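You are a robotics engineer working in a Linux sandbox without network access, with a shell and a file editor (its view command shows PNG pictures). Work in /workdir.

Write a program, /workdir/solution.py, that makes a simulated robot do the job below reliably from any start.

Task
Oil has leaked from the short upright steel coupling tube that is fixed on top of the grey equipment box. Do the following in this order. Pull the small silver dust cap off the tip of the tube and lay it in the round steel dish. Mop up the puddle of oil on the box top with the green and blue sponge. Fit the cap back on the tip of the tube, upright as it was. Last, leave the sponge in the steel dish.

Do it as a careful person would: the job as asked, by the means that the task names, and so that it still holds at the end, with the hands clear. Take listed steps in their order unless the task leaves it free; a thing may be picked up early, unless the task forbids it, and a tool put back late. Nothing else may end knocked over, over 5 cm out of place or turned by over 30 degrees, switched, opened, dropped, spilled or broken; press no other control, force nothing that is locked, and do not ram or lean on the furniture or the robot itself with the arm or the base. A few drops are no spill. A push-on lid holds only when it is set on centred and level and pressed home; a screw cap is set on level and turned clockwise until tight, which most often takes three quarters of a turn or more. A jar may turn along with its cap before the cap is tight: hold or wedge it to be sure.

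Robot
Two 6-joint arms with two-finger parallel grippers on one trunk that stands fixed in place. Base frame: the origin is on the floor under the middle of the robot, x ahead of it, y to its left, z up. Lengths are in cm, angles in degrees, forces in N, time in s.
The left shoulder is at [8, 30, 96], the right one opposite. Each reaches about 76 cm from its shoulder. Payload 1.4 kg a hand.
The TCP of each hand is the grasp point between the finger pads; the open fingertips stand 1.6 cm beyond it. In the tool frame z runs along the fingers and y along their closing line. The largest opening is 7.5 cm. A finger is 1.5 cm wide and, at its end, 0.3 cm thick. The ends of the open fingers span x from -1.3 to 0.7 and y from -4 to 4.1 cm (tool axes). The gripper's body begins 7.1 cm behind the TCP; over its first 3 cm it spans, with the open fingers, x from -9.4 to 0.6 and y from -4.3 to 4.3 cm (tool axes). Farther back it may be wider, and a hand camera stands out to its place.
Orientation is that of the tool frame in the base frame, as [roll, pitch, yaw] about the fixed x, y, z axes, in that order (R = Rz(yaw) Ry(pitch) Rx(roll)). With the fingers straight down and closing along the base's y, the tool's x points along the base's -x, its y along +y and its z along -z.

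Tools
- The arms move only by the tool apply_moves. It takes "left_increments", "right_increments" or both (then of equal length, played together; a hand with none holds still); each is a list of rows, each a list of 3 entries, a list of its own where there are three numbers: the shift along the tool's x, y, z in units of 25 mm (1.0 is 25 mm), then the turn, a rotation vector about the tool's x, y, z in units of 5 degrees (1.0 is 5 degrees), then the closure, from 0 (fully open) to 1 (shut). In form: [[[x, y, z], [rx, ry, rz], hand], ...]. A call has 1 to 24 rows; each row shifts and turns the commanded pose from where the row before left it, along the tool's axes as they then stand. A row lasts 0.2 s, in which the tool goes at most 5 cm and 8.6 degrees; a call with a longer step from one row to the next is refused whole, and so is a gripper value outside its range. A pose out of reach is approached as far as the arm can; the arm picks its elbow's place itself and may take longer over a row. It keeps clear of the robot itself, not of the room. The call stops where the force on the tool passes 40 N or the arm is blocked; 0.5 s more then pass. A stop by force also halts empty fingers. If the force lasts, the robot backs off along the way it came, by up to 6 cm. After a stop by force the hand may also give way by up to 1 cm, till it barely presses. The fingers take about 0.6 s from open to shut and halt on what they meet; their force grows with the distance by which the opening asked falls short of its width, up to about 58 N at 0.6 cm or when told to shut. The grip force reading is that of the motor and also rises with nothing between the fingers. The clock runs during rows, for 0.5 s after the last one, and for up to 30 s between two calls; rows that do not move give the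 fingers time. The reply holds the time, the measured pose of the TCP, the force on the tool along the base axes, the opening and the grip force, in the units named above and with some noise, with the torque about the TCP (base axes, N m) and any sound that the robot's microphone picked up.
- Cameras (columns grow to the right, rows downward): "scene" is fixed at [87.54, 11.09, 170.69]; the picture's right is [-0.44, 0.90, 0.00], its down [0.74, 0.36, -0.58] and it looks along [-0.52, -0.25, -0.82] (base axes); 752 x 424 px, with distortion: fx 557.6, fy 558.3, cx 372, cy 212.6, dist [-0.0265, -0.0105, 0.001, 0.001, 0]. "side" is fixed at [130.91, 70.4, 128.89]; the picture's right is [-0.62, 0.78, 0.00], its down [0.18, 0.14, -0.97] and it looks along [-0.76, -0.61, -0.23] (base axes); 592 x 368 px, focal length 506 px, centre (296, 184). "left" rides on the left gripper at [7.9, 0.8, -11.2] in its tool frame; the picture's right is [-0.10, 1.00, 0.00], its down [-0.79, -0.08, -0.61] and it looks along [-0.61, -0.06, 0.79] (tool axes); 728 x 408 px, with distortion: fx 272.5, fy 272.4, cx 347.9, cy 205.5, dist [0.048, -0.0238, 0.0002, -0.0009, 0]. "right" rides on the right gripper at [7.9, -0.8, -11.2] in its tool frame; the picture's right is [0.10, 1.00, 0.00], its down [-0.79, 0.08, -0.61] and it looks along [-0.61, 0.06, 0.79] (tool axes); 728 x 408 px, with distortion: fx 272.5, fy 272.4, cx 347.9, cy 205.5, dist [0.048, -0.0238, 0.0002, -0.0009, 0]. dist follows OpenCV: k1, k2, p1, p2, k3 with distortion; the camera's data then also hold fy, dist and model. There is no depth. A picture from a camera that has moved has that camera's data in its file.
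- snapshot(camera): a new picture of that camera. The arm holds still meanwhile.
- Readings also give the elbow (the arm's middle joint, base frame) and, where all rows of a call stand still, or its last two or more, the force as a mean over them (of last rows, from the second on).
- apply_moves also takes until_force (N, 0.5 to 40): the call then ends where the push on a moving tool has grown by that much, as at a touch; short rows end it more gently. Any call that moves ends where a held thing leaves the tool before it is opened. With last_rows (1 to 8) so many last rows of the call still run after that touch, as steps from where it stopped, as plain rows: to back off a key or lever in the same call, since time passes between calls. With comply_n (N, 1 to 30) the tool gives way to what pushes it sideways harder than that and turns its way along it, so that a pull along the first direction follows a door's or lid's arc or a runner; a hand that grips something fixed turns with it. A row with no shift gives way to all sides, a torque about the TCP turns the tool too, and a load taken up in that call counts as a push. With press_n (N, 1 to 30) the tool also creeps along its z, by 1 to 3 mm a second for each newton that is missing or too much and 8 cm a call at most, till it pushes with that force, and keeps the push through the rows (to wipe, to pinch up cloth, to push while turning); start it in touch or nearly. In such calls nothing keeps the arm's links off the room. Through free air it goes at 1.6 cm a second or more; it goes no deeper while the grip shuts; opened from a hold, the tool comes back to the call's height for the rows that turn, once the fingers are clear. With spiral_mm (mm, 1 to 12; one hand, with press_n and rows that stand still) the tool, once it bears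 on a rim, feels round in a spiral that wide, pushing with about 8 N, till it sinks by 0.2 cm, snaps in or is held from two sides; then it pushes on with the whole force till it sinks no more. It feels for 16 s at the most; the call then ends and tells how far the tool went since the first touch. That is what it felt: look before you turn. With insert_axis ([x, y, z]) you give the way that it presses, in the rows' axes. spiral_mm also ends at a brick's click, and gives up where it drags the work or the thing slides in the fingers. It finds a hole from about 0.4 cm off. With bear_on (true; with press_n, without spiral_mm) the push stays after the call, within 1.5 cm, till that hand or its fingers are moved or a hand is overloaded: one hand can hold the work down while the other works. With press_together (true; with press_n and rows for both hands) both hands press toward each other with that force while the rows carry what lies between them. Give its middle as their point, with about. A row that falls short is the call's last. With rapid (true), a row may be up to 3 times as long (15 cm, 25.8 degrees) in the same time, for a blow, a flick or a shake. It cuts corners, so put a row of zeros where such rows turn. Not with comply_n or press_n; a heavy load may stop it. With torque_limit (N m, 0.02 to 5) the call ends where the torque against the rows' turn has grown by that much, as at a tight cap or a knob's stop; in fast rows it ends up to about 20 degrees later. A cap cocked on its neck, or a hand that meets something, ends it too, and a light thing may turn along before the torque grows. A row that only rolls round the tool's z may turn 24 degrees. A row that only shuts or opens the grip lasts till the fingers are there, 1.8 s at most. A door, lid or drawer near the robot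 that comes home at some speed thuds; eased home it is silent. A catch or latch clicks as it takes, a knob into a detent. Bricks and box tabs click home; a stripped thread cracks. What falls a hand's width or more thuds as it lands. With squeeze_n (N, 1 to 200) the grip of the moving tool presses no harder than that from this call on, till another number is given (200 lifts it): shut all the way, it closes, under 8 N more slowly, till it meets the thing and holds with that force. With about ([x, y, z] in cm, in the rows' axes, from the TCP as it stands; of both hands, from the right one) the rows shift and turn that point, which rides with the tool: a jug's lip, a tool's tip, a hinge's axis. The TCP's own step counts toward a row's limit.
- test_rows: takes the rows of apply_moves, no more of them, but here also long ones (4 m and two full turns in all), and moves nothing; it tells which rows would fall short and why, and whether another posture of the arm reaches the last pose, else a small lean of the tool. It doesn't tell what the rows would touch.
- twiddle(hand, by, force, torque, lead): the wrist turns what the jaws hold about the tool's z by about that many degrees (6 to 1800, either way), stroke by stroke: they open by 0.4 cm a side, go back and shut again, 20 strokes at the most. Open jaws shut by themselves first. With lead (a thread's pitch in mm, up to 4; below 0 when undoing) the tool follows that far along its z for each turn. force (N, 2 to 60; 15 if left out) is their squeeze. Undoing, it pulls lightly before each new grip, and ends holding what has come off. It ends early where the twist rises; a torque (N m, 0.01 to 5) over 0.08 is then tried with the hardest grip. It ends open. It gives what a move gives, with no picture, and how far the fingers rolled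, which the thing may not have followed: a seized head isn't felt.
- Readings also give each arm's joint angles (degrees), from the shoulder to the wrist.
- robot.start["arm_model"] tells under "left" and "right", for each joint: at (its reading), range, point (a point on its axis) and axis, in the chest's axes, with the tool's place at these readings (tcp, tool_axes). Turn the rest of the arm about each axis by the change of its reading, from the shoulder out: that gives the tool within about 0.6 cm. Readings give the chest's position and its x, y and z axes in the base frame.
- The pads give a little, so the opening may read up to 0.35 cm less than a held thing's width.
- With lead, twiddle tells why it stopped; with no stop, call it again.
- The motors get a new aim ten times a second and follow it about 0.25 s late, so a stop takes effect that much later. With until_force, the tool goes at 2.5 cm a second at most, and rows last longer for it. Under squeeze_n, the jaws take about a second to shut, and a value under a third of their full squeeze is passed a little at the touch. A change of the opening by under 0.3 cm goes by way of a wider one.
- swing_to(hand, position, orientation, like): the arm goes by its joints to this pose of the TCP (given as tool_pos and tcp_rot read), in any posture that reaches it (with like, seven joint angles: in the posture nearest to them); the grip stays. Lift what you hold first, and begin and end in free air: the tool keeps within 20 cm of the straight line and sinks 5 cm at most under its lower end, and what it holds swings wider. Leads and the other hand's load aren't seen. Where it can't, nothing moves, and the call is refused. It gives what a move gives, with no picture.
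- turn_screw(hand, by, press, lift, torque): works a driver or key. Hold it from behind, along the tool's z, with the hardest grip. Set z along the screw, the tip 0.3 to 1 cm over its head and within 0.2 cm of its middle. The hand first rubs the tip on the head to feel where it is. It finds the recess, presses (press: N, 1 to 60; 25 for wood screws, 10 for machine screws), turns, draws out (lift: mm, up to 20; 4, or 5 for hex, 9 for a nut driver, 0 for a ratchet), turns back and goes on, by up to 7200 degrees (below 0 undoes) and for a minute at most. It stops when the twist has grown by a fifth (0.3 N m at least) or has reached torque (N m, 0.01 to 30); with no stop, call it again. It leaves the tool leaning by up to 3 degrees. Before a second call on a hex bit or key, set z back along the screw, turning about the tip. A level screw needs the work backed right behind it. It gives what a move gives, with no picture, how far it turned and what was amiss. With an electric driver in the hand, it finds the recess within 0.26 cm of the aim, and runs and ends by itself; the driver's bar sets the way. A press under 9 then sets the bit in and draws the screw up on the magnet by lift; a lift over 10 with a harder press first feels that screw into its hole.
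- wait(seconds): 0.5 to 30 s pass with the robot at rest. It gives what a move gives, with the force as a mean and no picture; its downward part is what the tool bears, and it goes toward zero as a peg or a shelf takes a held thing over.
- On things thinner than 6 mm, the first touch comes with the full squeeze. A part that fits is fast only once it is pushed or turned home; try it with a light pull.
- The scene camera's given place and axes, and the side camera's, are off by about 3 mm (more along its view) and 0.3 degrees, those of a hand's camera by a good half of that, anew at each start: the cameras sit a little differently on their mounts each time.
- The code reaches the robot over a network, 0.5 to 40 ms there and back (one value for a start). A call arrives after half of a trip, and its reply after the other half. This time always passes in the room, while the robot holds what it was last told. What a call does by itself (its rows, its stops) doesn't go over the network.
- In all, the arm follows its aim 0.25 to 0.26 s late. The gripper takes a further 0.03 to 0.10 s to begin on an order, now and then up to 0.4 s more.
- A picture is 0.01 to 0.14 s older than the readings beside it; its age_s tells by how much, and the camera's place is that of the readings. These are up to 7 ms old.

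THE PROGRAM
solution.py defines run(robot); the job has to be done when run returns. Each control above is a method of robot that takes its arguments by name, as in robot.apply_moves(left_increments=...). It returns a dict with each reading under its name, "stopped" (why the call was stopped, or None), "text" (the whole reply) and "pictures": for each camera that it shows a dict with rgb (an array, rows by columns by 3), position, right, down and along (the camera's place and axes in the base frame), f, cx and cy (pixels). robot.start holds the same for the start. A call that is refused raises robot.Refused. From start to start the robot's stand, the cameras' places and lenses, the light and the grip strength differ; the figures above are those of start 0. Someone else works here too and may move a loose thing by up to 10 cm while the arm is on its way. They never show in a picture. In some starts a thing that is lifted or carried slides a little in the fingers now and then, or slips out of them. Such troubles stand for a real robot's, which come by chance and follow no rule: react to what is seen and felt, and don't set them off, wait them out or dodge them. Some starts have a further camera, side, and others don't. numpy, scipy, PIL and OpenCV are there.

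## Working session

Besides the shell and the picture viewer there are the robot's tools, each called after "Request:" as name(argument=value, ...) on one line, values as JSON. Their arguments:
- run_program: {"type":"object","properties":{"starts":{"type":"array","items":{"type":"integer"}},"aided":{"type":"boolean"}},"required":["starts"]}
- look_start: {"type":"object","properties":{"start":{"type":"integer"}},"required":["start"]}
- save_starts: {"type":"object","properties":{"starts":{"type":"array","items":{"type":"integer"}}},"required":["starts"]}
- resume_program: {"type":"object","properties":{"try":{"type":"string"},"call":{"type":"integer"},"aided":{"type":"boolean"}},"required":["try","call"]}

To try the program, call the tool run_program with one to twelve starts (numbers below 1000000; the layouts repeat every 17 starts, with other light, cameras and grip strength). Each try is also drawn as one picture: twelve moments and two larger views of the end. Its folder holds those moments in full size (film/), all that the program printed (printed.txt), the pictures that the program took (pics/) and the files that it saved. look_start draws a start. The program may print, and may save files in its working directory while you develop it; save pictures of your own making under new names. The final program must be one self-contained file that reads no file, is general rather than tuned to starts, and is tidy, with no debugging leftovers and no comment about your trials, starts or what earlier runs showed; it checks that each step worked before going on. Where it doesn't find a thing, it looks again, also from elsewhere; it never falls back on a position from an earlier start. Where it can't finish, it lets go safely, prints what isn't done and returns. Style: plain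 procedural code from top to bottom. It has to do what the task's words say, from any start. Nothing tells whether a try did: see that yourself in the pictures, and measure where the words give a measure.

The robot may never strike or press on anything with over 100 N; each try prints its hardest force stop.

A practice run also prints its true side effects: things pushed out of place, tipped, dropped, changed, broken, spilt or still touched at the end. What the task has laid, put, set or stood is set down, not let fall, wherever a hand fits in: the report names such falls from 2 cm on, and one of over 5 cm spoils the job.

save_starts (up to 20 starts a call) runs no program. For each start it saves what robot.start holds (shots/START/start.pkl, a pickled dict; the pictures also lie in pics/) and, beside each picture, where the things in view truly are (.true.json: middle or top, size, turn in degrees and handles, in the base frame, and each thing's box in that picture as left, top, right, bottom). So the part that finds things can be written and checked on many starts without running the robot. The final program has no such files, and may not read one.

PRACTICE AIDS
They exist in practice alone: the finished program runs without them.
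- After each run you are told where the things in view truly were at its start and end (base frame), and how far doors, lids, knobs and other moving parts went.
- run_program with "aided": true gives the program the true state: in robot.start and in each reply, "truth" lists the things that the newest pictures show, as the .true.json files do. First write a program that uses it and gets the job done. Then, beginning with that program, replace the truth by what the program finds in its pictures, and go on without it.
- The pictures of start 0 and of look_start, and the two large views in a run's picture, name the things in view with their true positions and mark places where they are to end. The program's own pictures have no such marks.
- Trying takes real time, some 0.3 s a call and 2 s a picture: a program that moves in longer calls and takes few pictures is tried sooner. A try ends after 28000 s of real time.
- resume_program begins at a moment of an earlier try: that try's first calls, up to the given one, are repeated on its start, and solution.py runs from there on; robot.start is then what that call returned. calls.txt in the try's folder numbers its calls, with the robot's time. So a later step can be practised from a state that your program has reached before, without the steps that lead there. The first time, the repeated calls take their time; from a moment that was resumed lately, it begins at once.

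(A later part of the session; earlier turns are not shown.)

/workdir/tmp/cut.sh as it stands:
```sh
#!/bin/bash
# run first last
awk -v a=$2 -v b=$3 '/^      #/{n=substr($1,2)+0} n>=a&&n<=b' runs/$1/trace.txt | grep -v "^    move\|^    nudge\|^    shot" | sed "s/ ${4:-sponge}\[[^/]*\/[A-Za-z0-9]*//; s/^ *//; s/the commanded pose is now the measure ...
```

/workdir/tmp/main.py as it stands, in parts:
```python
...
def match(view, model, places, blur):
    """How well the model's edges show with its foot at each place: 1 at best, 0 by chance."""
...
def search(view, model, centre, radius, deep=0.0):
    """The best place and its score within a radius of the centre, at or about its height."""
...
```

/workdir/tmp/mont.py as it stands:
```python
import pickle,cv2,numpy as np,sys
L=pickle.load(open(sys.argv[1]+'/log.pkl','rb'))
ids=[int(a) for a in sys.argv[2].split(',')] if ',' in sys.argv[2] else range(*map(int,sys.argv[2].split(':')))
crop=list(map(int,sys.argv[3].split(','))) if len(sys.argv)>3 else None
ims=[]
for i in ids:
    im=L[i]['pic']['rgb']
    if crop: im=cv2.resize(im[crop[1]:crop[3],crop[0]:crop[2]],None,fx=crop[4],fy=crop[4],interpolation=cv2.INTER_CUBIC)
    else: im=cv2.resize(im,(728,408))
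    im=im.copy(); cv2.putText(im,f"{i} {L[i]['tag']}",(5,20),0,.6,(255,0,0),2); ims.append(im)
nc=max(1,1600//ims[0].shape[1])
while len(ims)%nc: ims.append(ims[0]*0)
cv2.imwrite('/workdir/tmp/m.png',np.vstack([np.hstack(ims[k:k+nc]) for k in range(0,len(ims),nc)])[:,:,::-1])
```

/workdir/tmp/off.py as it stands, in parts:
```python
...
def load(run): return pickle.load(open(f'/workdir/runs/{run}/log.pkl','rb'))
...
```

Request:
run_program(starts=[1,8,9,10,11,12,13,14], aided=true)

```text
start 1: the program ran to its end; ended at 777 s after 394 calls; force stops 0; side effects: none; picture: runs/020_start1/film.png
truly, at the start (base frame, cm): coupling dust cap middle [55.0, -26.5, 90.9], turned 0.0 degrees; parts dish top [43.4, 5.0, 88.0], turned 0.0 degrees; sponge middle [42.4, -10.0, 88.2]; antenna middle [55.3, -31.7, 70.0], turned to 0.0 degrees (shut 0.0, open 180.0); round locating nest middle [38.0, 31.0, 90.7], turned 0.0 degrees; pendant stop button middle [31.1, -8.0, 80.3], slid to 0.0 (shut 0.0, open 0.5); emergency stop button middle [68.7, -32.7, 74.9], slid to 0.0 (shut 0.0, open 0.6); steel parts dish middle [43.4, 5.0, 88.7], turned 0.0 degrees; blue reset button middle [68.8, -30.6, 68.7], slid to -0.0 (shut 0.0, open 0.3); sealed kit pack middle [54.5, 30.5, 90.6], turned 1.0 degrees; sealed kit pack middle [54.3, 30.5, 87.9], turned 0.0 degrees; cordless control pendant middle [30.8, 1.0, 67.5], turned -90.0 degrees; pendant power switch middle [31.1, 10.0, 79.5], turned to 90.0 degrees (shut 0.0, open 90.0)
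truly, at the end (base frame, cm): coupling dust cap middle [55.0, -26.5, 90.9], turned -79.0 degrees; parts dish top [43.1, 5.2, 88.0], turned -2.0 degrees; sponge middle [43.4, 5.4, 89.6]; steel parts dish middle [43.1, 5.2, 88.7], turned -2.0 degrees; pendant stop button middle [31.1, -8.0, 80.3], slid to 0.0 (shut 0.0, open 0.5); pendant power switch middle [31.1, 10.0, 79.5], turned to 90.0 degrees (shut 0.0, open 90.0); round locating nest middle [38.0, 31.0, 90.7], turned 0.0 degrees; cordless control pendant middle [30.8, 1.0, 67.5], turned -90.0 degrees; sealed kit pack middle [54.5, 30.5, 90.6], turned 1.0 degrees; sealed kit pack middle [54.3, 30.5, 87.9], turned 0.0 degrees
truly, parts that move: antenna turns from 0 (shut) to 180 (open) degrees: 0 at the start, 0 to 0 on the way, 0 at the end; pendant stop button slides from 0 (shut) to 5 (open) mm: 0 at the start, 0 to 0 on the way, 0 at the end; emergency stop button slides from 0 (shut) to 6 (open) mm: 0 at the start, 0 to 0 on the way, 0 at the end; blue reset button slides from 0 (shut) to 3 (open) mm: -0 at the start, -0 to -0 on the way, -0 at the end; pendant power switch turns from 0 (shut) to 90 (open) degrees: 90 at the start, 90 to 90 on the way, 90 at the end; equipment box door turns from 0 (shut) to 110 (open) degrees: 0 at the start, 0 to 0 on the way, -0 at the end
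plan {'cap': ('set_down_in_dish', 0.73, 0), 'sponge': ('wipe', 0.75, 0)}
dropped cap at [45.12, -2.37, 94.08] -> cap[49.4, -1.4, 87.7]/90 sponge[42.3, -10.1, 88.2]/None
Something slipped out of the fingers.
dropped sponge at [41.6, -17.86, 90.56] -> cap[43.0, 5.2, 88.8]/0 sponge[42.0, -17.7, 88.2]/None
Something slipped out of the fingers.
calls 394 t 777.2 cpu 32 sounds [(22, 'pop'), (367, 'snap')] stops []

start 8: the program ran to its end; ended at 374 s after 221 calls; force stops 0; side effects: none; picture: runs/020_start8/film.png
truly, at the start (base frame, cm): coupling dust cap middle [55.0, -21.5, 90.9], turned 0.0 degrees; parts dish top [43.4, 10.0, 88.0], turned 0.0 degrees; sponge middle [42.4, -5.0, 88.2]; pendant power switch middle [31.1, 15.0, 79.5], turned to 90.0 degrees (shut 0.0, open 90.0); round locating nest middle [38.0, 36.0, 90.7], turned 0.0 degrees; steel parts dish middle [43.4, 10.0, 88.7], turned 0.0 degrees; antenna middle [55.3, -26.7, 70.0], turned to 0.0 degrees (shut 0.0, open 180.0); sealed kit pack middle [54.3, 35.5, 87.9], turned 0.0 degrees; sealed kit pack middle [54.5, 35.5, 90.6], turned 1.0 degrees; cordless control pendant middle [30.8, 6.0, 67.5], turned -90.0 degrees; pendant stop button middle [31.1, -3.0, 80.3], slid to 0.0 (shut 0.0, open 0.5); emergency stop button middle [68.7, -27.7, 74.9], slid to 0.0 (shut 0.0, open 0.6); blue reset button middle [68.8, -25.6, 68.7], slid to -0.0 (shut 0.0, open 0.3); oblong locating nest middle [71.9, 36.5, 90.7], turned 1.0 degrees
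truly, at the end (base frame, cm): coupling dust cap middle [55.0, -21.5, 90.9], turned -1.0 degrees; parts dish top [43.4, 10.0, 88.0], turned 0.0 degrees; sponge middle [43.8, 10.3, 89.6]; steel parts dish middle [43.4, 10.0, 88.7], turned 0.0 degrees; round locating nest middle [38.0, 36.0, 90.7], turned 0.0 degrees; pendant stop button middle [31.1, -3.0, 80.3], slid to 0.0 (shut 0.0, open 0.5); pendant power switch middle [31.1, 15.0, 79.5], turned to 90.0 degrees (shut 0.0, open 90.0); sealed kit pack middle [54.5, 35.5, 90.6], turned 1.0 degrees; sealed kit pack middle [54.3, 35.5, 87.9], turned 0.0 degrees; cordless control pendant middle [30.8, 6.0, 67.5], turned -90.0 degrees; oblong locating nest middle [71.9, 36.5, 90.7], turned 1.0 degrees
truly, parts that move: pendant power switch turns from 0 (shut) to 90 (open) degrees: 90 at the start, 90 to 90 on the way, 90 at the end; antenna turns from 0 (shut) to 180 (open) degrees: 0 at the start, 0 to 0 on the way, 0 at the end; pendant stop button slides from 0 (shut) to 5 (open) mm: 0 at the start, 0 to 0 on the way, 0 at the end; emergency stop button slides from 0 (shut) to 6 (open) mm: 0 at the start, 0 to 0 on the way, 0 at the end; blue reset button slides from 0 (shut) to 3 (open) mm: -0 at the start, -0 to -0 on the way, -0 at the end
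plan {'cap': ('grip_loose_cap', 0.31, 1), 'sponge': ('leave_sponge_in_dish', 0.65, 0)}
dropped cap at [43.39, 8.85, 91.3] -> cap[44.4, 10.2, 88.8]/0 sponge[42.5, -4.8, 88.2]/None
Something slipped out of the fingers.
dropped sponge at [42.05, -5.38, 94.73] -> cap[55.0, -21.5, 90.9]/0 sponge[42.5, -5.1, 88.2]/None
Something slipped out of the fingers.
calls 221 t 374.0 cpu 14 sounds [(21, 'pop'), (172, 'snap')] stops []

start 9: the program ran to its end; ended at 1134 s after 534 calls; force stops 0; side effects: coupling cap tipped; parts dish was pushed out of place; coupling cap was dropped, not set down; picture: runs/020_start9/film.png
truly, at the start (base frame, cm): coupling dust cap middle [60.0, -26.5, 90.9], turned 0.0 degrees; parts dish top [48.4, 5.0, 88.0], turned 0.0 degrees; sponge middle [47.4, -10.0, 88.2]; round locating nest middle [43.0, 31.0, 90.7], turned 0.0 degrees; pendant power switch middle [36.1, 10.0, 79.5], turned to 90.0 degrees (shut 0.0, open 90.0); pendant stop button middle [36.1, -8.0, 80.3], slid to 0.0 (shut 0.0, open 0.5); antenna middle [60.3, -31.7, 70.0], turned to 0.0 degrees (shut 0.0, open 180.0); sealed kit pack middle [59.3, 30.5, 87.9], turned 0.0 degrees; sealed kit pack middle [59.5, 30.5, 90.6], turned 1.0 degrees; steel parts dish middle [48.4, 5.0, 88.7], turned 0.0 degrees; cordless control pendant middle [35.8, 1.0, 67.5], turned -90.0 degrees; emergency stop button middle [73.7, -32.7, 74.9], slid to 0.0 (shut 0.0, open 0.6); blue reset button middle [73.8, -30.6, 68.7], slid to -0.0 (shut 0.0, open 0.3)
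truly, at the end (base frame, cm): coupling dust cap middle [56.0, 1.1, 87.4], turned -65.0 degrees; parts dish top [46.3, 4.2, 88.0], turned 32.0 degrees; sponge middle [46.1, -10.7, 88.2]; steel parts dish middle [46.3, 4.2, 88.7], turned 32.0 degrees; round locating nest middle [43.0, 31.0, 90.7], turned 0.0 degrees; pendant power switch middle [36.1, 10.0, 79.5], turned to 90.0 degrees (shut 0.0, open 90.0); sealed kit pack middle [59.5, 30.5, 90.6], turned 1.0 degrees; sealed kit pack middle [59.3, 30.5, 87.9], turned 0.0 degrees; pendant stop button middle [36.1, -8.0, 80.3], slid to 0.0 (shut 0.0, open 0.5); oblong locating nest middle [76.9, 31.5, 90.7], turned 1.0 degrees; cordless control pendant middle [35.8, 1.0, 67.5], turned -90.0 degrees
truly, parts that move: pendant power switch turns from 0 (shut) to 90 (open) degrees: 90 at the start, 90 to 90 on the way, 90 at the end; pendant stop button slides from 0 (shut) to 5 (open) mm: 0 at the start, 0 to 0 on the way, 0 at the end; antenna turns from 0 (shut) to 180 (open) degrees: 0 at the start, 0 to 0 on the way, 0 at the end; emergency stop button slides from 0 (shut) to 6 (open) mm: 0 at the start, 0 to 0 on the way, 0 at the end; blue reset button slides from 0 (shut) to 3 (open) mm: -0 at the start, -0 to -0 on the way, -0 at the end; equipment box door turns from 0 (shut) to 110 (open) degrees: -0 at the start, -0 to -0 on the way, -0 at the end
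plan {'cap': ('set_down_in_dish', 0.77, 1), 'sponge': ('set_down_in_dish', 0.45, 0)}
dropped cap at [49.57, -3.7, 93.62] -> cap[52.4, -2.0, 87.4]/180 sponge[47.4, -10.0, 88.2]/None
Something slipped out of the fingers.
Stopped, as the cap was not stood up. Not done: lay the cap in the dish, mop up the oil, fit the cap back on, leave the sponge in the dish.
calls 534 t 1134.5 cpu 83 sounds [(23, 'pop')] stops []

start 10: the program ran to its end; ended at 704 s after 352 calls; force stops 0; side effects: none; picture: runs/020_start10/film.png
truly, at the start (base frame, cm): coupling dust cap middle [55.0, -26.5, 90.9], turned 0.0 degrees; parts dish top [43.4, 5.0, 88.0], turned 0.0 degrees; sponge middle [42.4, -10.0, 88.2]; round locating nest middle [38.0, 31.0, 90.7], turned 0.0 degrees; sealed kit pack middle [54.3, 30.5, 87.9], turned 0.0 degrees; sealed kit pack middle [54.5, 30.5, 90.6], turned 1.0 degrees; antenna middle [55.3, -31.7, 70.0], turned to 0.0 degrees (shut 0.0, open 180.0); pendant stop button middle [31.1, -8.0, 80.3], slid to 0.0 (shut 0.0, open 0.5); emergency stop button middle [68.7, -32.7, 74.9], slid to 0.0 (shut 0.0, open 0.6); blue reset button middle [68.8, -30.6, 68.7], slid to -0.0 (shut 0.0, open 0.3); steel parts dish middle [43.4, 5.0, 88.7], turned 0.0 degrees; oblong locating nest middle [71.9, 31.5, 90.7], turned 1.0 degrees; cordless control pendant middle [30.8, 1.0, 67.5], turned -90.0 degrees; equipment box isolator middle [78.3, -18.5, 69.0], turned to 90.0 degrees (shut 0.0, open 90.0)
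truly, at the end (base frame, cm): coupling dust cap middle [55.0, -26.5, 90.9], turned -72.0 degrees; parts dish top [43.4, 5.0, 88.0], turned 0.0 degrees; sponge middle [44.1, 5.4, 89.6]; steel parts dish middle [43.4, 5.0, 88.7], turned 0.0 degrees; round locating nest middle [38.0, 31.0, 90.7], turned 0.0 degrees; pendant power switch middle [31.1, 10.0, 79.5], turned to 90.0 degrees (shut 0.0, open 90.0); sealed kit pack middle [54.5, 30.5, 90.6], turned 1.0 degrees; sealed kit pack middle [54.3, 30.5, 87.9], turned 0.0 degrees; cordless control pendant middle [30.8, 1.0, 67.5], turned -90.0 degrees; oblong locating nest middle [71.9, 31.5, 90.7], turned 1.0 degrees
truly, parts that move: antenna turns from 0 (shut) to 180 (open) degrees: 0 at the start, 0 to 0 on the way, 0 at the end; pendant stop button slides from 0 (shut) to 5 (open) mm: 0 at the start, 0 to 0 on the way, 0 at the end; emergency stop button slides from 0 (shut) to 6 (open) mm: 0 at the start, 0 to 0 on the way, 0 at the end; blue reset button slides from 0 (shut) to 3 (open) mm: -0 at the start, -0 to -0 on the way, -0 at the end; equipment box isolator turns from 0 (shut) to 90 (open) degrees: 90 at the start, 90 to 90 on the way, 90 at the end; pendant power switch turns from 0 (shut) to 90 (open) degrees: 90 at the start, 90 to 90 on the way, 90 at the end
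plan {'cap': ('set_cap_on_tube', 0.62, 1), 'sponge': ('wipe', 0.56, 0)}
dropped sponge at [41.52, -16.21, 91.33] -> cap[43.5, 4.9, 88.8]/0 sponge[42.3, -16.3, 88.2]/None
Something slipped out of the fingers.
dropped cap at [49.8, -14.51, 96.19] -> cap[54.2, -9.8, 87.4]/180 sponge[42.8, -11.1, 88.2]/None
Something slipped out of the fingers.
calls 352 t 703.7 cpu 35 sounds [(21, 'pop'), (324, 'snap')] stops []

start 11: the program ran to its end; ended at 388 s after 233 calls; force stops 0; side effects: none; picture: runs/020_start11/film.png
truly, at the start (base frame, cm): coupling dust cap middle [55.0, -21.5, 90.9], turned 0.0 degrees; parts dish top [43.4, 10.0, 88.0], turned 0.0 degrees; sponge middle [42.4, -5.0, 88.2]; pendant power switch middle [31.1, 15.0, 79.5], turned to 90.0 degrees (shut 0.0, open 90.0); round locating nest middle [38.0, 36.0, 90.7], turned 0.0 degrees; steel parts dish middle [43.4, 10.0, 88.7], turned 0.0 degrees; antenna middle [55.3, -26.7, 70.0], turned to 0.0 degrees (shut 0.0, open 180.0); sealed kit pack middle [54.3, 35.5, 87.9], turned 0.0 degrees; sealed kit pack middle [54.5, 35.5, 90.6], turned 1.0 degrees; cordless control pendant middle [30.8, 6.0, 67.5], turned -90.0 degrees; pendant stop button middle [31.1, -3.0, 80.3], slid to 0.0 (shut 0.0, open 0.5); emergency stop button middle [68.7, -27.7, 74.9], slid to 0.0 (shut 0.0, open 0.6); blue reset button middle [68.8, -25.6, 68.7], slid to -0.0 (shut 0.0, open 0.3); oblong locating nest middle [71.9, 36.5, 90.7], turned 1.0 degrees
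truly, at the end (base frame, cm): coupling dust cap middle [55.0, -21.5, 90.9], turned -14.0 degrees; parts dish top [43.4, 10.0, 88.0], turned 0.0 degrees; sponge middle [43.7, 10.1, 89.6]; steel parts dish middle [43.4, 10.0, 88.7], turned 0.0 degrees; round locating nest middle [38.0, 36.0, 90.7], turned 0.0 degrees; pendant stop button middle [31.1, -3.0, 80.3], slid to 0.0 (shut 0.0, open 0.5); pendant power switch middle [31.1, 15.0, 79.5], turned to 90.0 degrees (shut 0.0, open 90.0); sealed kit pack middle [54.5, 35.5, 90.6], turned 1.0 degrees; sealed kit pack middle [54.3, 35.5, 87.9], turned 0.0 degrees; cordless control pendant middle [30.8, 6.0, 67.5], turned -90.0 degrees; oblong locating nest middle [71.9, 36.5, 90.7], turned 1.0 degrees
truly, parts that move: pendant power switch turns from 0 (shut) to 90 (open) degrees: 90 at the start, 90 to 90 on the way, 90 at the end; antenna turns from 0 (shut) to 180 (open) degrees: 0 at the start, 0 to 0 on the way, 0 at the end; pendant stop button slides from 0 (shut) to 5 (open) mm: 0 at the start, 0 to 0 on the way, 0 at the end; emergency stop button slides from 0 (shut) to 6 (open) mm: 0 at the start, 0 to 0 on the way, 0 at the end; blue reset button slides from 0 (shut) to 3 (open) mm: -0 at the start, -0 to -0 on the way, -0 at the end
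plan {'cap': ('set_cap_on_tube', 0.97, -1), 'sponge': ('wipe', 0.44, 0)}
Something slipped out of the fingers.
dropped sponge at [41.65, -4.28, 90.85] -> cap[43.5, 10.0, 88.8]/0 sponge[42.4, -4.9, 88.2]/None
Something slipped out of the fingers.
dropped cap at [51.46, -13.38, 96.03] -> cap[51.0, -10.7, 87.4]/0 sponge[42.8, -5.6, 88.2]/None
Something slipped out of the fingers.
calls 233 t 388.1 cpu 15 sounds [(23, 'pop'), (203, 'snap')] stops [(23, 'stopped in row 5 (right hand): the held thing left')]

start 12: the program ran to its end; ended at 408 s after 236 calls; force stops 0; side effects: none; picture: runs/020_start12/film.png
truly, at the start (base frame, cm): coupling dust cap middle [55.0, -21.5, 90.9], turned 0.0 degrees; parts dish top [43.4, 10.0, 88.0], turned 0.0 degrees; sponge middle [42.4, -5.0, 88.2]; pendant power switch middle [31.1, 15.0, 79.5], turned to 90.0 degrees (shut 0.0, open 90.0); round locating nest middle [38.0, 36.0, 90.7], turned 0.0 degrees; steel parts dish middle [43.4, 10.0, 88.7], turned 0.0 degrees; antenna middle [55.3, -26.7, 70.0], turned to 0.0 degrees (shut 0.0, open 180.0); sealed kit pack middle [54.3, 35.5, 87.9], turned 0.0 degrees; sealed kit pack middle [54.5, 35.5, 90.6], turned 1.0 degrees; cordless control pendant middle [30.8, 6.0, 67.5], turned -90.0 degrees; pendant stop button middle [31.1, -3.0, 80.3], slid to 0.0 (shut 0.0, open 0.5); emergency stop button middle [68.7, -27.7, 74.9], slid to 0.0 (shut 0.0, open 0.6); blue reset button middle [68.8, -25.6, 68.7], slid to -0.0 (shut 0.0, open 0.3); oblong locating nest middle [71.9, 36.5, 90.7], turned 1.0 degrees
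truly, at the end (base frame, cm): coupling dust cap middle [55.0, -21.5, 90.9], turned 7.0 degrees; parts dish top [43.4, 10.0, 88.0], turned 0.0 degrees; sponge middle [42.8, 8.1, 90.8]; round locating nest middle [38.0, 36.0, 90.7], turned 0.0 degrees; pendant power switch middle [31.1, 15.0, 79.5], turned to 90.0 degrees (shut 0.0, open 90.0); steel parts dish middle [43.4, 10.0, 88.7], turned 0.0 degrees; sealed kit pack middle [54.5, 35.5, 90.6], turned 1.0 degrees; sealed kit pack middle [54.3, 35.5, 87.9], turned 0.0 degrees; pendant stop button middle [31.1, -3.0, 80.3], slid to 0.0 (shut 0.0, open 0.5); cordless control pendant middle [30.8, 6.0, 67.5], turned -90.0 degrees; oblong locating nest middle [71.9, 36.5, 90.7], turned 1.0 degrees
truly, parts that move: pendant power switch turns from 0 (shut) to 90 (open) degrees: 90 at the start, 90 to 90 on the way, 90 at the end; antenna turns from 0 (shut) to 180 (open) degrees: 0 at the start, 0 to 0 on the way, 0 at the end; pendant stop button slides from 0 (shut) to 5 (open) mm: 0 at the start, 0 to 0 on the way, 0 at the end; emergency stop button slides from 0 (shut) to 6 (open) mm: 0 at the start, 0 to 0 on the way, -0 at the end; blue reset button slides from 0 (shut) to 3 (open) mm: -0 at the start, -0 to -0 on the way, -0 at the end
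plan {'cap': ('set_down_in_dish', 0.34, -1), 'sponge': ('set_down_in_dish', 0.65, 0)}
dropped cap at [51.41, -13.12, 95.5] -> cap[52.9, -16.2, 87.4]/0 sponge[42.4, -5.0, 88.2]/None
Something slipped out of the fingers.
dropped sponge at [42.94, 7.15, 95.99] -> cap[55.0, -21.5, 90.9]/0 sponge[43.4, 6.8, 91.2]/None
Something slipped out of the fingers.
Stopped, as the sponge was not found. Not done: leave the sponge in the dish.
calls 236 t 407.9 cpu 17 sounds [(24, 'pop'), (193, 'snap')] stops []

start 13: the program ran to its end; ended at 581 s after 297 calls; force stops 0; side effects: sponge tipped; picture: runs/020_start13/film.png
truly, at the start (base frame, cm): coupling dust cap middle [55.0, -21.5, 90.9], turned 0.0 degrees; parts dish top [43.4, 10.0, 88.0], turned 0.0 degrees; sponge middle [42.4, -5.0, 88.2]; pendant power switch middle [31.1, 15.0, 79.5], turned to 90.0 degrees (shut 0.0, open 90.0); round locating nest middle [38.0, 36.0, 90.7], turned 0.0 degrees; steel parts dish middle [43.4, 10.0, 88.7], turned 0.0 degrees; antenna middle [55.3, -26.7, 70.0], turned to 0.0 degrees (shut 0.0, open 180.0); sealed kit pack middle [54.3, 35.5, 87.9], turned 0.0 degrees; sealed kit pack middle [54.5, 35.5, 90.6], turned 1.0 degrees; cordless control pendant middle [30.8, 6.0, 67.5], turned -90.0 degrees; pendant stop button middle [31.1, -3.0, 80.3], slid to 0.0 (shut 0.0, open 0.5); emergency stop button middle [68.7, -27.7, 74.9], slid to 0.0 (shut 0.0, open 0.6); blue reset button middle [68.8, -25.6, 68.7], slid to -0.0 (shut 0.0, open 0.3); oblong locating nest middle [71.9, 36.5, 90.7], turned 1.0 degrees
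truly, at the end (base frame, cm): coupling dust cap middle [55.0, -21.5, 90.9], turned -144.0 degrees; parts dish top [43.4, 10.0, 88.0], turned 0.0 degrees; sponge middle [41.1, 0.9, 91.2]; round locating nest middle [38.0, 36.0, 90.7], turned 0.0 degrees; pendant power switch middle [31.1, 15.0, 79.5], turned to 90.0 degrees (shut 0.0, open 90.0); steel parts dish middle [43.4, 10.0, 88.7], turned 0.0 degrees; sealed kit pack middle [54.5, 35.5, 90.6], turned 1.0 degrees; pendant stop button middle [31.1, -3.0, 80.3], slid to 0.0 (shut 0.0, open 0.5); sealed kit pack middle [54.3, 35.5, 87.9], turned 0.0 degrees; cordless control pendant middle [30.8, 6.0, 67.5], turned -90.0 degrees; oblong locating nest middle [71.9, 36.5, 90.7], turned 1.0 degrees
truly, parts that move: pendant power switch turns from 0 (shut) to 90 (open) degrees: 90 at the start, 90 to 90 on the way, 90 at the end; antenna turns from 0 (shut) to 180 (open) degrees: 0 at the start, 0 to 0 on the way, 0 at the end; pendant stop button slides from 0 (shut) to 5 (open) mm: 0 at the start, 0 to 0 on the way, 0 at the end; emergency stop button slides from 0 (shut) to 6 (open) mm: 0 at the start, 0 to 0 on the way, -0 at the end; blue reset button slides from 0 (shut) to 3 (open) mm: -0 at the start, -0 to -0 on the way, -0 at the end
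plan {'cap': ('set_down_in_dish', 0.38, 1), 'sponge': ('set_down_in_dish', 0.51, 0)}
dropped cap at [51.04, -11.51, 95.04] -> cap[57.3, -14.3, 87.4]/180 sponge[42.4, -5.0, 88.2]/None
Something slipped out of the fingers.
dropped sponge at [42.57, 4.36, 95.23] -> cap[55.0, -21.5, 90.9]/0 sponge[41.9, 2.7, 92.5]/None
Something slipped out of the fingers.
Stopped, as the sponge was not found. Not done: leave the sponge in the dish.
calls 297 t 580.6 cpu 24 sounds [(21, 'pop'), (254, 'snap')] stops []

start 14: the program ran to its end; ended at 300 s after 182 calls; force stops 0; side effects: none; picture: runs/020_start14/film.png
truly, at the start (base frame, cm): coupling dust cap middle [55.0, -21.5, 90.9], turned 0.0 degrees; parts dish top [43.4, 10.0, 88.0], turned 0.0 degrees; sponge middle [42.4, -5.0, 88.2]; pendant power switch middle [31.1, 15.0, 79.5], turned to 90.0 degrees (shut 0.0, open 90.0); round locating nest middle [38.0, 36.0, 90.7], turned 0.0 degrees; steel parts dish middle [43.4, 10.0, 88.7], turned 0.0 degrees; antenna middle [55.3, -26.7, 70.0], turned to 0.0 degrees (shut 0.0, open 180.0); sealed kit pack middle [54.3, 35.5, 87.9], turned 0.0 degrees; sealed kit pack middle [54.5, 35.5, 90.6], turned 1.0 degrees; cordless control pendant middle [30.8, 6.0, 67.5], turned -90.0 degrees; pendant stop button middle [31.1, -3.0, 80.3], slid to 0.0 (shut 0.0, open 0.5); emergency stop button middle [68.7, -27.7, 74.9], slid to 0.0 (shut 0.0, open 0.6); blue reset button middle [68.8, -25.6, 68.7], slid to -0.0 (shut 0.0, open 0.3); oblong locating nest middle [71.9, 36.5, 90.7], turned 1.0 degrees
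truly, at the end (base frame, cm): coupling dust cap middle [55.0, -21.5, 90.9], turned 1.0 degrees; parts dish top [43.4, 10.0, 88.0], turned 0.0 degrees; sponge middle [43.8, 10.2, 89.6]; steel parts dish middle [43.4, 10.0, 88.7], turned 0.0 degrees; round locating nest middle [38.0, 36.0, 90.7], turned 0.0 degrees; pendant stop button middle [31.1, -3.0, 80.3], slid to 0.0 (shut 0.0, open 0.5); pendant power switch middle [31.1, 15.0, 79.5], turned to 90.0 degrees (shut 0.0, open 90.0); sealed kit pack middle [54.5, 35.5, 90.6], turned 1.0 degrees; sealed kit pack middle [54.3, 35.5, 87.9], turned 0.0 degrees; cordless control pendant middle [30.8, 6.0, 67.5], turned -90.0 degrees; oblong locating nest middle [71.9, 36.5, 90.7], turned 1.0 degrees
truly, parts that move: pendant power switch turns from 0 (shut) to 90 (open) degrees: 90 at the start, 90 to 90 on the way, 90 at the end; antenna turns from 0 (shut) to 180 (open) degrees: 0 at the start, 0 to 0 on the way, 0 at the end; pendant stop button slides from 0 (shut) to 5 (open) mm: 0 at the start, 0 to 0 on the way, 0 at the end; emergency stop button slides from 0 (shut) to 6 (open) mm: 0 at the start, 0 to 0 on the way, 0 at the end; blue reset button slides from 0 (shut) to 3 (open) mm: -0 at the start, -0 to -0 on the way, -0 at the end
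plan {'cap': ('pull_cap_off', 0.94, 0), 'sponge': ('wipe', 0.8, 0)}
dropped cap at [55.11, -21.32, 94.67] -> cap[55.0, -21.5, 90.9]/0 sponge[42.4, -5.0, 88.2]/None
Something slipped out of the fingers.
dropped sponge at [41.67, -3.7, 92.45] -> cap[43.8, 10.1, 88.8]/0 sponge[42.5, -4.5, 88.2]/None
Something slipped out of the fingers.
calls 182 t 299.5 cpu 10 sounds [(45, 'pop'), (152, 'snap')] stops []
```

```bash
cd /workdir; awk '/== grip_cap_on_tube/{n++} n>=1' runs/020_start11/trace.txt | sed "s/ sponge\[[^/]*\/[A-Za-z0-9]*//; s/^ *//" | cut -c1-210 | sed -n 12,34p; echo; awk '/== grip_cap_on_tube/{n++} n>=1' runs/013_start21/trace.txt | sed "s/ sponge\[[^/]*\/[A-Za-z0-9]*//; s/^ *//" | cut -c1-210 | sed -n 12,30p; echo; tmp/cut.sh 017_start2 236 241
```

```text
refine ['CAPPED_TUBE'] -> ([ 55.19 -21.06  86.89], 0.46)
#17 t29.0 [54.58, -21.29, 92.52] [179.4, 32.2, -170.3] gap 4.48/0.0  cap[55.0, -21.5, 90.9]/0
nudge [ 0.08  0.22 -0.16]
#18 t29.9 [54.58, -21.18, 92.26] [179.4, 32.3, -170.3] gap 4.48/0.0  cap[55.0, -21.5, 90.9]/0
nudge [ 0.02  0.1  -0.15]
#19 t31.7 [54.58, -21.17, 92.17] [179.3, 32.4, -170.3] gap 2.19/38.0  cap[55.0, -21.5, 90.9]/0
grasp [] -> True
shot 6 right grip_cap_on_tube<pull_cap_off<lay_cap_in_dish
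refine ['COLLAR'] -> ([ 55.21 -21.04  86.91], 0.51)
#21 t33.2 [54.59, -21.23, 92.32] [179.3, 32.4, -170.4] gap 2.19/37.6  cap[55.0, -21.5, 90.9]/0
move [ 54.58 -21.17  92.67] {'push': -2} err [ 0.01 -0.06 -0.35]
#22 t34.5 [54.61, -21.21, 92.34] [179.3, 32.5, -170.3] gap 2.19/37.6  cap[55.0, -21.5, 90.9]/0
move [ 54.58 -21.17  92.67] {'push': -4} err [ 0.03 -0.04 -0.33]
#23 t36.9 [56.17, -21.02, 94.83] [179.3, 37.4, -170.4] gap 0.0/4.4 ['heard: pop', 'stopped in row 5 (right hand): the held thing left the tool; the commanded pose is now the measured one'] cap[55.0, -21.5, 91.0
#24 t38.1 [56.17, -21.02, 94.84] [179.3, 37.4, -170.4] gap 0.0/4.1  cap[55.0, -21.5, 91.0]/0
#25 t39.6 [56.14, -21.01, 94.83] [179.3, 37.4, -170.5] gap 4.54/0.0  cap[55.0, -21.5, 91.0]/0
#26 t41.0 [56.11, -20.95, 97.27] [179.3, 37.5, -170.4] gap 4.54/0.2  cap[55.0, -21.5, 91.0]/0
move [ 56.14 -21.01  97.5 ]  err [-0.03  0.06 -0.23]
== find_tube
#27 t42.7 [51.45, -21.78, 98.99] [179.6, 32.3, -169.9] gap 4.54/0.1  cap[55.0, -21.5, 91.0]/0
move [ 51.28 -21.75  98.91]  err [ 0.17 -0.03  0.08]
shot 7 right find_tube
search ['COLLAR'] -> ([ 54.92 -21.27  87.22], 0.58)

refine ['CAPPED_TUBE'] -> ([ 55.09 -26.48  86.55], 0.53)
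#17 t26.5 [54.45, -26.49, 91.92] [177.6, 28.6, -176.9] gap 4.51/0.0  cap[55.0, -26.5, 90.9]/0
move [ 54.49 -26.52  92.  ]  err [-0.04  0.03 -0.08]
shot 5 right grip_cap_on_tube<pull_cap_off<lay_cap_in_dish
refine ['CAPPED_TUBE'] -> ([ 55.16 -26.53  86.42], 0.47)
#19 t27.6 [54.51, -26.66, 91.78] [177.6, 28.9, -177.2] gap 4.51/0.0  cap[55.0, -26.5, 90.9]/0
nudge [ 0.09 -0.07 -0.04]
#20 t30.0 [54.51, -26.68, 91.77] [177.6, 28.9, -177.1] gap 2.18/32.7  cap[55.0, -26.5, 90.9]/0
grasp [] -> True
shot 6 right grip_cap_on_tube<pull_cap_off<lay_cap_in_dish
refine ['COLLAR'] -> ([ 55.19 -26.63  86.44], 0.54)
#22 t31.4 [54.53, -26.64, 91.86] [177.5, 28.8, -177.2] gap 2.18/32.3  cap[55.0, -26.5, 90.9]/0
move [ 54.51 -26.68  92.27] {'push': -3} err [ 0.02  0.04 -0.41]
#23 t33.6 [56.14, -26.57, 95.04] [177.4, 34.3, -177.3] gap 0.0/42.4 ['heard: pop', 'stopped in row 5 (right hand): the held thing left the tool; the commanded pose is now the measured one'] cap[59.0, -26.5, 87.
#24 t34.7 [56.14, -26.57, 95.05] [177.4, 34.3, -177.3] gap 0.0/41.8  cap[59.0, -26.5, 87.4]/180
#25 t36.0 [55.98, -26.56, 96.28] [177.5, 33.9, -177.3] gap 0.0/42.8  cap[59.0, -26.5, 87.4]/180
move [ 56.14 -26.57  96.58]  err [-0.16  0.01 -0.3 ]
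== find_tube
#26 t37.8 [51.27, -26.84, 98.47] [177.6, 29.1, -177.2] gap 0.0/42.2  cap[59.0, -26.5, 87.4]/180

#237 t479.1 [42.99, 10.33, 90.69] [177.1, 32.7, -134.0] gap 4.51/0.1  cap[43.6, 10.4, 88.8]/0
#238 t480.0 [43.17, 10.42, 90.73] [177.2, 33.2, -134.0] gap 4.51/0.0  cap[43.6, 10.4, 88.8]/0
#239 t482.4 [43.23, 10.44, 90.7] [177.1, 33.4, -134.1] gap 2.15/32.1  cap[43.7, 10.3, 88.9]/0
grasp [] -> True
#240 t485.5 [43.09, 10.45, 95.35] [177.1, 33.5, -133.9] gap 0.01/42.2 ['stopped in row 11 (right hand): the held thing left the tool; '] cap[43.9, 8.7, 88.8]/0
#241 t486.6 [43.09, 10.45, 95.34] [177.1, 33.5, -133.9] gap 0.01/41.8  cap[43.9, 8.7, 88.8]/0
```

```bash
cd /workdir && for r in 12 13; do awk '/induced|dropped/{n++} /== leave_sponge/{k++} k>=2' runs/020_start$r/trace.txt | sed "s/ cap\[[^/]*\/[A-Za-z0-9]*//; s/^ *//" | grep -v "^move\|^nudge" | cut -c1-130 | head -36; echo; done
```

```text
== leave_sponge_in_dish
== pick_sponge_up
#220 t379.9 [42.91, 7.25, 97.3] [176.7, 34.4, -144.2] gap 7.48/0.1  sponge[42.8, 8.1, 90.8]/None
#221 t382.1 [38.46, 3.16, 98.99] [177.1, 31.4, -135.9] gap 7.48/0.0  sponge[42.8, 8.1, 90.8]/None
shot 52 right find_sponge<pick_sponge_up<leave_sponge_in_dish
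see_sponge [] -> None
#223 t384.3 [35.96, 0.4, 104.11] [179.0, 33.0, -134.9] gap 7.48/0.0  sponge[42.8, 8.1, 90.8]/None
shot 53 right find_sponge<pick_sponge_up<leave_sponge_in_dish
see_sponge [] -> None
#225 t387.0 [42.78, -6.54, 103.94] [179.2, 32.2, -148.0] gap 7.48/0.0  sponge[42.8, 8.1, 90.8]/None
shot 54 right find_sponge<pick_sponge_up<leave_sponge_in_dish
see_sponge [] -> None
#227 t391.1 [28.74, 7.27, 104.03] [179.0, 32.1, -121.8] gap 7.48/0.1  sponge[42.8, 8.1, 90.8]/None
shot 55 right find_sponge<pick_sponge_up<leave_sponge_in_dish
see_sponge [] -> None
#229 t397.1 [50.04, -13.6, 104.02] [179.1, 32.6, -159.8] gap 7.48/0.1  sponge[42.8, 8.1, 90.8]/None
#230 t397.9 [50.05, -13.62, 104.01] [179.1, 32.5, -159.8] gap 7.48/0.2  sponge[42.8, 8.1, 90.8]/None
shot 56 right find_sponge<pick_sponge_up<leave_sponge_in_dish
see_sponge [] -> None
#232 t403.4 [25.15, 10.98, 103.89] [179.0, 32.4, -115.9] gap 7.48/0.0  sponge[42.8, 8.1, 90.8]/None
#233 t405.6 [21.69, 14.14, 103.98] [179.0, 32.4, -110.0] gap 7.48/0.0  sponge[42.8, 8.1, 90.8]/None
shot 57 right find_sponge<pick_sponge_up<leave_sponge_in_dish
see_sponge [] -> None
== let_go
#235 t406.8 [21.69, 14.14, 103.98] [179.0, 32.4, -110.0] gap 7.48/0.0  sponge[42.8, 8.1, 90.8]/None
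#236 t407.9 [21.69, 14.14, 103.98] [179.0, 32.4, -110.0] gap 7.48/0.0  sponge[42.8, 8.1, 90.8]/None

== leave_sponge_in_dish
== pick_sponge_up
#281 t553.8 [42.43, 4.49, 97.08] [179.8, 34.1, -149.7] gap 7.5/0.1  sponge[41.7, 2.7, 92.4]/None
#282 t555.7 [38.07, 0.53, 98.41] [179.6, 30.1, -136.9] gap 7.5/0.0  sponge[41.1, 0.9, 91.2]/None
shot 68 right find_sponge<pick_sponge_up<leave_sponge_in_dish
see_sponge [] -> None
#284 t557.9 [35.24, -2.3, 103.39] [-179.7, 30.2, -136.4] gap 7.5/0.1  sponge[41.1, 0.9, 91.2]/None
shot 69 right find_sponge<pick_sponge_up<leave_sponge_in_dish
see_sponge [] -> None
#286 t560.5 [42.08, -9.53, 103.23] [-179.5, 29.9, -150.1] gap 7.5/0.0  sponge[41.1, 0.9, 91.2]/None
shot 70 right find_sponge<pick_sponge_up<leave_sponge_in_dish
see_sponge [] -> None
#288 t564.5 [28.34, 4.82, 103.34] [179.9, 29.9, -122.9] gap 7.5/0.0  sponge[41.1, 0.9, 91.2]/None
shot 71 right find_sponge<pick_sponge_up<leave_sponge_in_dish
see_sponge [] -> None
#290 t570.0 [49.03, -16.8, 103.23] [-179.7, 29.9, -162.8] gap 7.5/0.1  sponge[41.1, 0.9, 91.2]/None
#291 t570.7 [49.03, -16.8, 103.24] [-179.7, 29.9, -162.8] gap 7.5/0.0  sponge[41.1, 0.9, 91.2]/None
shot 72 right find_sponge<pick_sponge_up<leave_sponge_in_dish
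see_sponge [] -> None
#293 t576.2 [24.9, 8.7, 103.38] [-179.9, 30.0, -116.5] gap 7.5/0.1  sponge[41.1, 0.9, 91.2]/None
#294 t578.3 [21.46, 12.11, 103.42] [179.8, 30.1, -110.1] gap 7.5/0.1  sponge[41.1, 0.9, 91.2]/None
shot 73 right find_sponge<pick_sponge_up<leave_sponge_in_dish
see_sponge [] -> None
== let_go
#296 t579.5 [21.45, 12.13, 103.41] [179.5, 29.9, -110.1] gap 7.5/0.0  sponge[41.1, 0.9, 91.2]/None
#297 t580.6 [21.45, 12.13, 103.4] [179.5, 29.9, -110.1] gap 7.5/0.1  sponge[41.1, 0.9, 91.2]/None
```

```bash
cd /workdir && python tmp/mont.py runs/020_start12 52,53 && cp tmp/m.png tmp/m0.png && python tmp/mont.py runs/020_start13 68,69 && python - <<'E'
import cv2,numpy as np
cv2.imwrite('/workdir/tmp/m.png',np.vstack([cv2.imread('/workdir/tmp/m0.png'),cv2.imread('/workdir/tmp/m.png')]))
E
python - <<'E'
import pickle
for r,i in (('020_start12',52),('020_start13',68)):
    L=pickle.load(open(f'/workdir/runs/{r}/log.pkl','rb'))
    print([o for o in L[i]['truth'] if o['name']=='sponge'])
E
```

```text
[{'name': 'sponge', 'centre': [42.8, 8.1, 90.8], 'corners': [[46.1, 12.5, 90.5], [37.7, 10.0, 91.9], [39.4, 3.7, 91.1], [47.9, 6.3, 89.6]], 'top_z': 93.6}]
[{'name': 'sponge', 'centre': [41.1, 0.9, 91.2], 'corners': [[41.6, 5.7, 94.0], [36.0, -0.3, 89.6], [40.7, -3.8, 88.4], [46.3, 2.2, 92.8]], 'top_z': 95.8}]
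```

View /workdir/tmp/m.png

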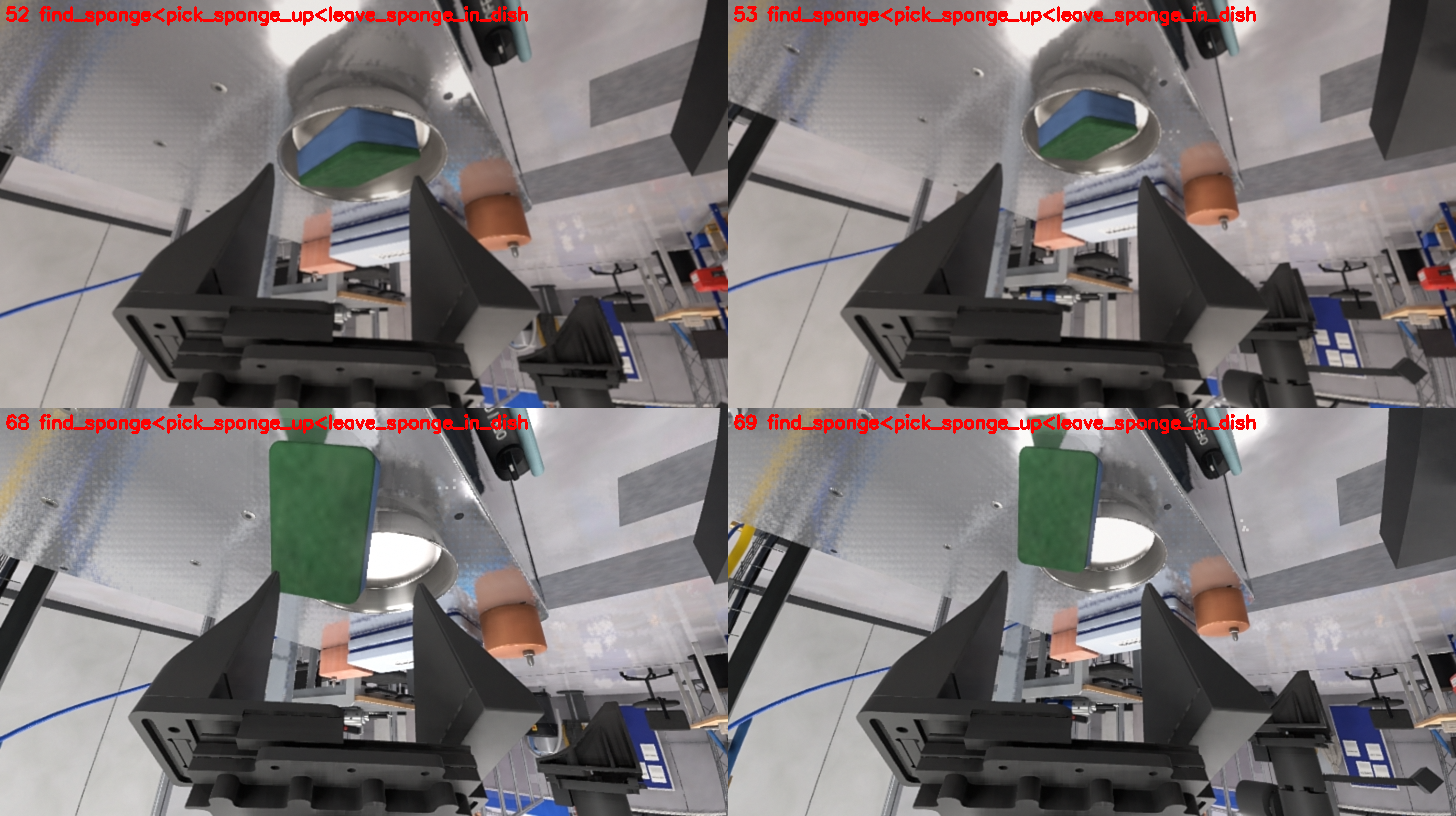

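```bash
cd /workdir && python - <<'E'
import pickle,numpy as np,re
C=pickle.load(open('runs/020_start9/calls.pkl','rb')); T={}
for c in C:
    T[c['n']]={o['name']:(o['centre'],o.get('tilt')) for o in c['r'].get('truth') or [] if 'centre' in o}
n=0
for l in open('runs/020_start9/trace.txt'):
    m=re.match(r' +#(\d+)',l)
    if m: n=int(m[1])
    if re.search('see_loose|best_appr|grasp|== turn|shows_m',l) and n<330:
        t=T.get(n,{}); print(n,l.strip().replace(' []',''),t.get('coupling dust cap') if 'grasp' in l or 'see' in l else '',t.get('steel parts dish',[''])[0] if 'grasp' in l else '')
E
awk '/== grip_loose_cap/{n++} n==1' runs/020_start9/trace.txt | sed "s/ sponge\[[^/]*\/[A-Za-z0-9]*//; s/^ *//" | grep -v "^nudge" | cut -c1-130 | head -32
```

```text
19 grasp -> True ([60.0, -26.5, 90.9], 0) [48.4, 5.0, 88.7]
44 see_loose_cap -> ([51.97  8.1  90.23], 0.00, 0.22) ([52.4, -2.0, 87.4], 180) 
44 best_approach -> 0.69  
52 see_loose_cap -> ([50.71  8.76 87.33], 2.36, 0.14) ([52.4, -2.0, 87.4], 180) 
59 see_loose_cap -> ([51.93 -2.33 85.93], None, 0.26) ([52.4, -2.0, 87.4], 180) 
59 best_approach -> 1.94  
66 see_loose_cap -> ([53.23 -1.51 85.93], None, 0.35) ([52.4, -2.0, 87.4], 180) 
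66 shows_mouth -> True  
66 best_approach -> 2.29  
87 see_loose_cap -> ([50.23 10.29 90.23], 0.39, 0.21) ([52.6, -1.8, 87.4], 180) 
87 best_approach -> 0.74  
95 see_loose_cap -> ([50.01  9.43 90.23], 2.36, 0.17) ([52.6, -1.8, 87.4], 180) 
102 see_loose_cap -> ([52.33 -2.13 85.93], None, 0.23) ([52.6, -1.8, 87.4], 180) 
102 best_approach -> 2.29  
112 see_loose_cap -> ([53.55 -1.79 85.93], None, 0.28) ([52.6, -1.8, 87.4], 180) 
118 see_loose_cap -> ([54.25 14.86 85.93], None, 0.26) ([52.6, -1.8, 87.4], 180) 
118 best_approach -> 0.75  
126 see_loose_cap -> ([54.19 15.44 85.93], 2.75, 0.11) ([52.6, -1.8, 87.4], 180) 
133 see_loose_cap -> ([ 65.64 -28.14  85.93], None, 0.23) ([52.6, -1.8, 87.4], 180) 
133 best_approach -> 1.43  
141 see_loose_cap -> ([ 66.3  -29.16  85.93], 0.00, 0.14) ([52.6, -1.8, 87.4], 180) 
148 see_loose_cap -> ([ 47.79 -13.62  85.93], 0.39, 0.17) ([52.6, -1.8, 87.4], 180) 
148 best_approach -> 1.42  
155 see_loose_cap -> ([ 46.29 -14.64  85.93], 0.00, 0.12) ([52.6, -1.8, 87.4], 180) 
161 see_loose_cap -> ([49.83 10.29 90.23], 0.39, 0.23) ([52.6, -1.8, 87.4], 180) 
161 best_approach -> 0.74  
168 see_loose_cap -> ([50.17  9.43 90.23], 2.36, 0.18) ([52.6, -1.8, 87.4], 180) 
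175 see_loose_cap -> ([52.33 -2.33 85.93], None, 0.23) ([52.6, -1.8, 87.4], 180) 
175 best_approach -> 2.28  
184 see_loose_cap -> ([53.47 -1.75 85.93], None, 0.30) ([52.6, -1.8, 87.4], 180) 
184 shows_mouth -> False  
184 best_approach -> 2.28  
207 see_loose_cap -> ([50.07  9.65 90.23], 2.36, 0.21) ([52.6, -1.8, 87.4], 180) 
207 best_approach -> 0.73  
216 see_loose_cap -> ([49.93  9.59 90.23], 2.75, 0.19) ([52.6, -1.8, 87.4], 180) 
222 see_loose_cap -> ([52.13 -2.33 85.93], None, 0.25) ([52.6, -1.8, 87.4], 180) 
222 best_approach -> 2.29  
230 see_loose_cap -> ([53.35 -1.91 85.93], None, 0.32) ([52.6, -1.8, 87.4], 180) 
230 shows_mouth -> False  
230 best_approach -> 2.28  
266 see_loose_cap -> ([52.95 -1.91 85.93], None, 0.21) ([52.6, -1.8, 87.4], 180) 
266 best_approach -> 2.28  
274 see_loose_cap -> ([53.69 -1.25 85.93], None, 0.36) ([52.6, -1.8, 87.4], 180) 
274 shows_mouth -> True  
274 best_approach -> 2.29  
298 see_loose_cap -> ([53.29 -1.45 85.93], None, 0.25) ([53.4, -1.0, 87.4], 180) 
298 best_approach -> 2.29  
316 see_loose_cap -> ([54.35 -0.95 85.93], None, 0.31) ([53.4, -1.0, 87.4], 180) 
316 shows_mouth -> False  
316 best_approach -> 2.29  
== grip_loose_cap
#70 t139.2 [54.52, -2.88, 90.69] [-159.5, 22.0, -40.3] gap 4.45/0.1  cap[52.4, -2.0, 87.4]/180
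move [54.61 -3.09 90.98]  err [-0.09  0.21 -0.29]
#71 t140.1 [54.68, -3.11, 90.88] [-159.9, 22.1, -40.5] gap 4.45/0.1  cap[52.4, -2.0, 87.4]/180
shot 23 right grip_loose_cap<fetch_cap<lay_cap_in_dish
search ['CAP'] -> ([52.55 -1.25 85.93], 0.46)
#73 t142.7 [53.93, -2.1, 88.86] [-161.9, 25.0, -40.9] gap 4.45/0.0  cap[52.4, -2.0, 87.4]/180
move [52.95 -1.7  87.98]  err [ 0.98 -0.4   0.88]
#74 t144.0 [53.8, -2.09, 88.83] [-162.0, 25.0, -40.8] gap 4.45/0.1  cap[52.4, -2.0, 87.4]/180
#75 t145.1 [54.14, -2.05, 88.99] [-161.7, 24.8, -40.7] gap 4.45/0.2  cap[52.4, -2.0, 87.4]/180
shot 24 right grip_loose_cap<fetch_cap<lay_cap_in_dish
search ['CAP'] -> ([52.46 -0.26 85.93], 0.45)
#77 t147.0 [53.97, -1.91, 88.89] [-161.8, 23.7, -40.6] gap 4.4/0.0  cap[52.4, -2.0, 87.4]/180
#78 t148.2 [54.38, -1.85, 89.07] [-160.8, 23.1, -40.3] gap 4.46/0.0  cap[52.6, -1.8, 87.4]/180
#79 t149.3 [54.22, -1.86, 89.12] [-161.1, 23.3, -40.3] gap 4.46/0.1  cap[52.6, -1.8, 87.4]/180
#80 t152.2 [54.21, -1.89, 94.08] [-157.7, 21.9, -39.1] gap 4.46/0.0  cap[52.6, -1.8, 87.4]/180
move [54.22 -1.86 94.27]  err [-0.01 -0.03 -0.19]
== find_loose_cap
#81 t157.6 [54.63, -6.5, 94.97] [-164.2, 30.7, -85.6] gap 4.46/0.1  cap[52.6, -1.8, 87.4]/180
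#82 t162.9 [55.85, -12.67, 97.05] [180.0, 30.9, -152.9] gap 4.46/0.1  cap[52.6, -1.8, 87.4]/180
#83 t165.2 [56.07, -13.66, 97.42] [178.0, 29.4, -162.8] gap 4.46/0.0  cap[52.6, -1.8, 87.4]/180
move [ 56.01 -13.85  97.93]  err [ 0.06  0.19 -0.51]
shot 25 right find_loose_cap<fetch_cap<lay_cap_in_dish
#85 t168.0 [49.84, -3.41, 97.47] [-177.0, 26.2, -147.3] gap 4.46/0.0  cap[52.6, -1.8, 87.4]/180
move [49.81 -3.58 97.93]  err [ 0.03  0.17 -0.46]
shot 26 right find_loose_cap<fetch_cap<lay_cap_in_dish
#87 t170.8 [43.61, 6.77, 97.59] [-177.7, 26.2, -134.6] gap 4.46/0.0  cap[52.6, -1.8, 87.4]/180
move [43.61  6.7  97.93]  err [-0.    0.07 -0.34]
shot 27 right find_loose_cap<fetch_cap<lay_cap_in_dish
see_loose_cap [] -> ([50.23 10.29 90.23], 0.39, 0.21)
best_approach [] -> 0.74
#89 t178.4 [49.48, 10.28, 98.72] [166.2, 40.8, 174.8] gap 4.46/0.1  cap[52.6, -1.8, 87.4]/180
```

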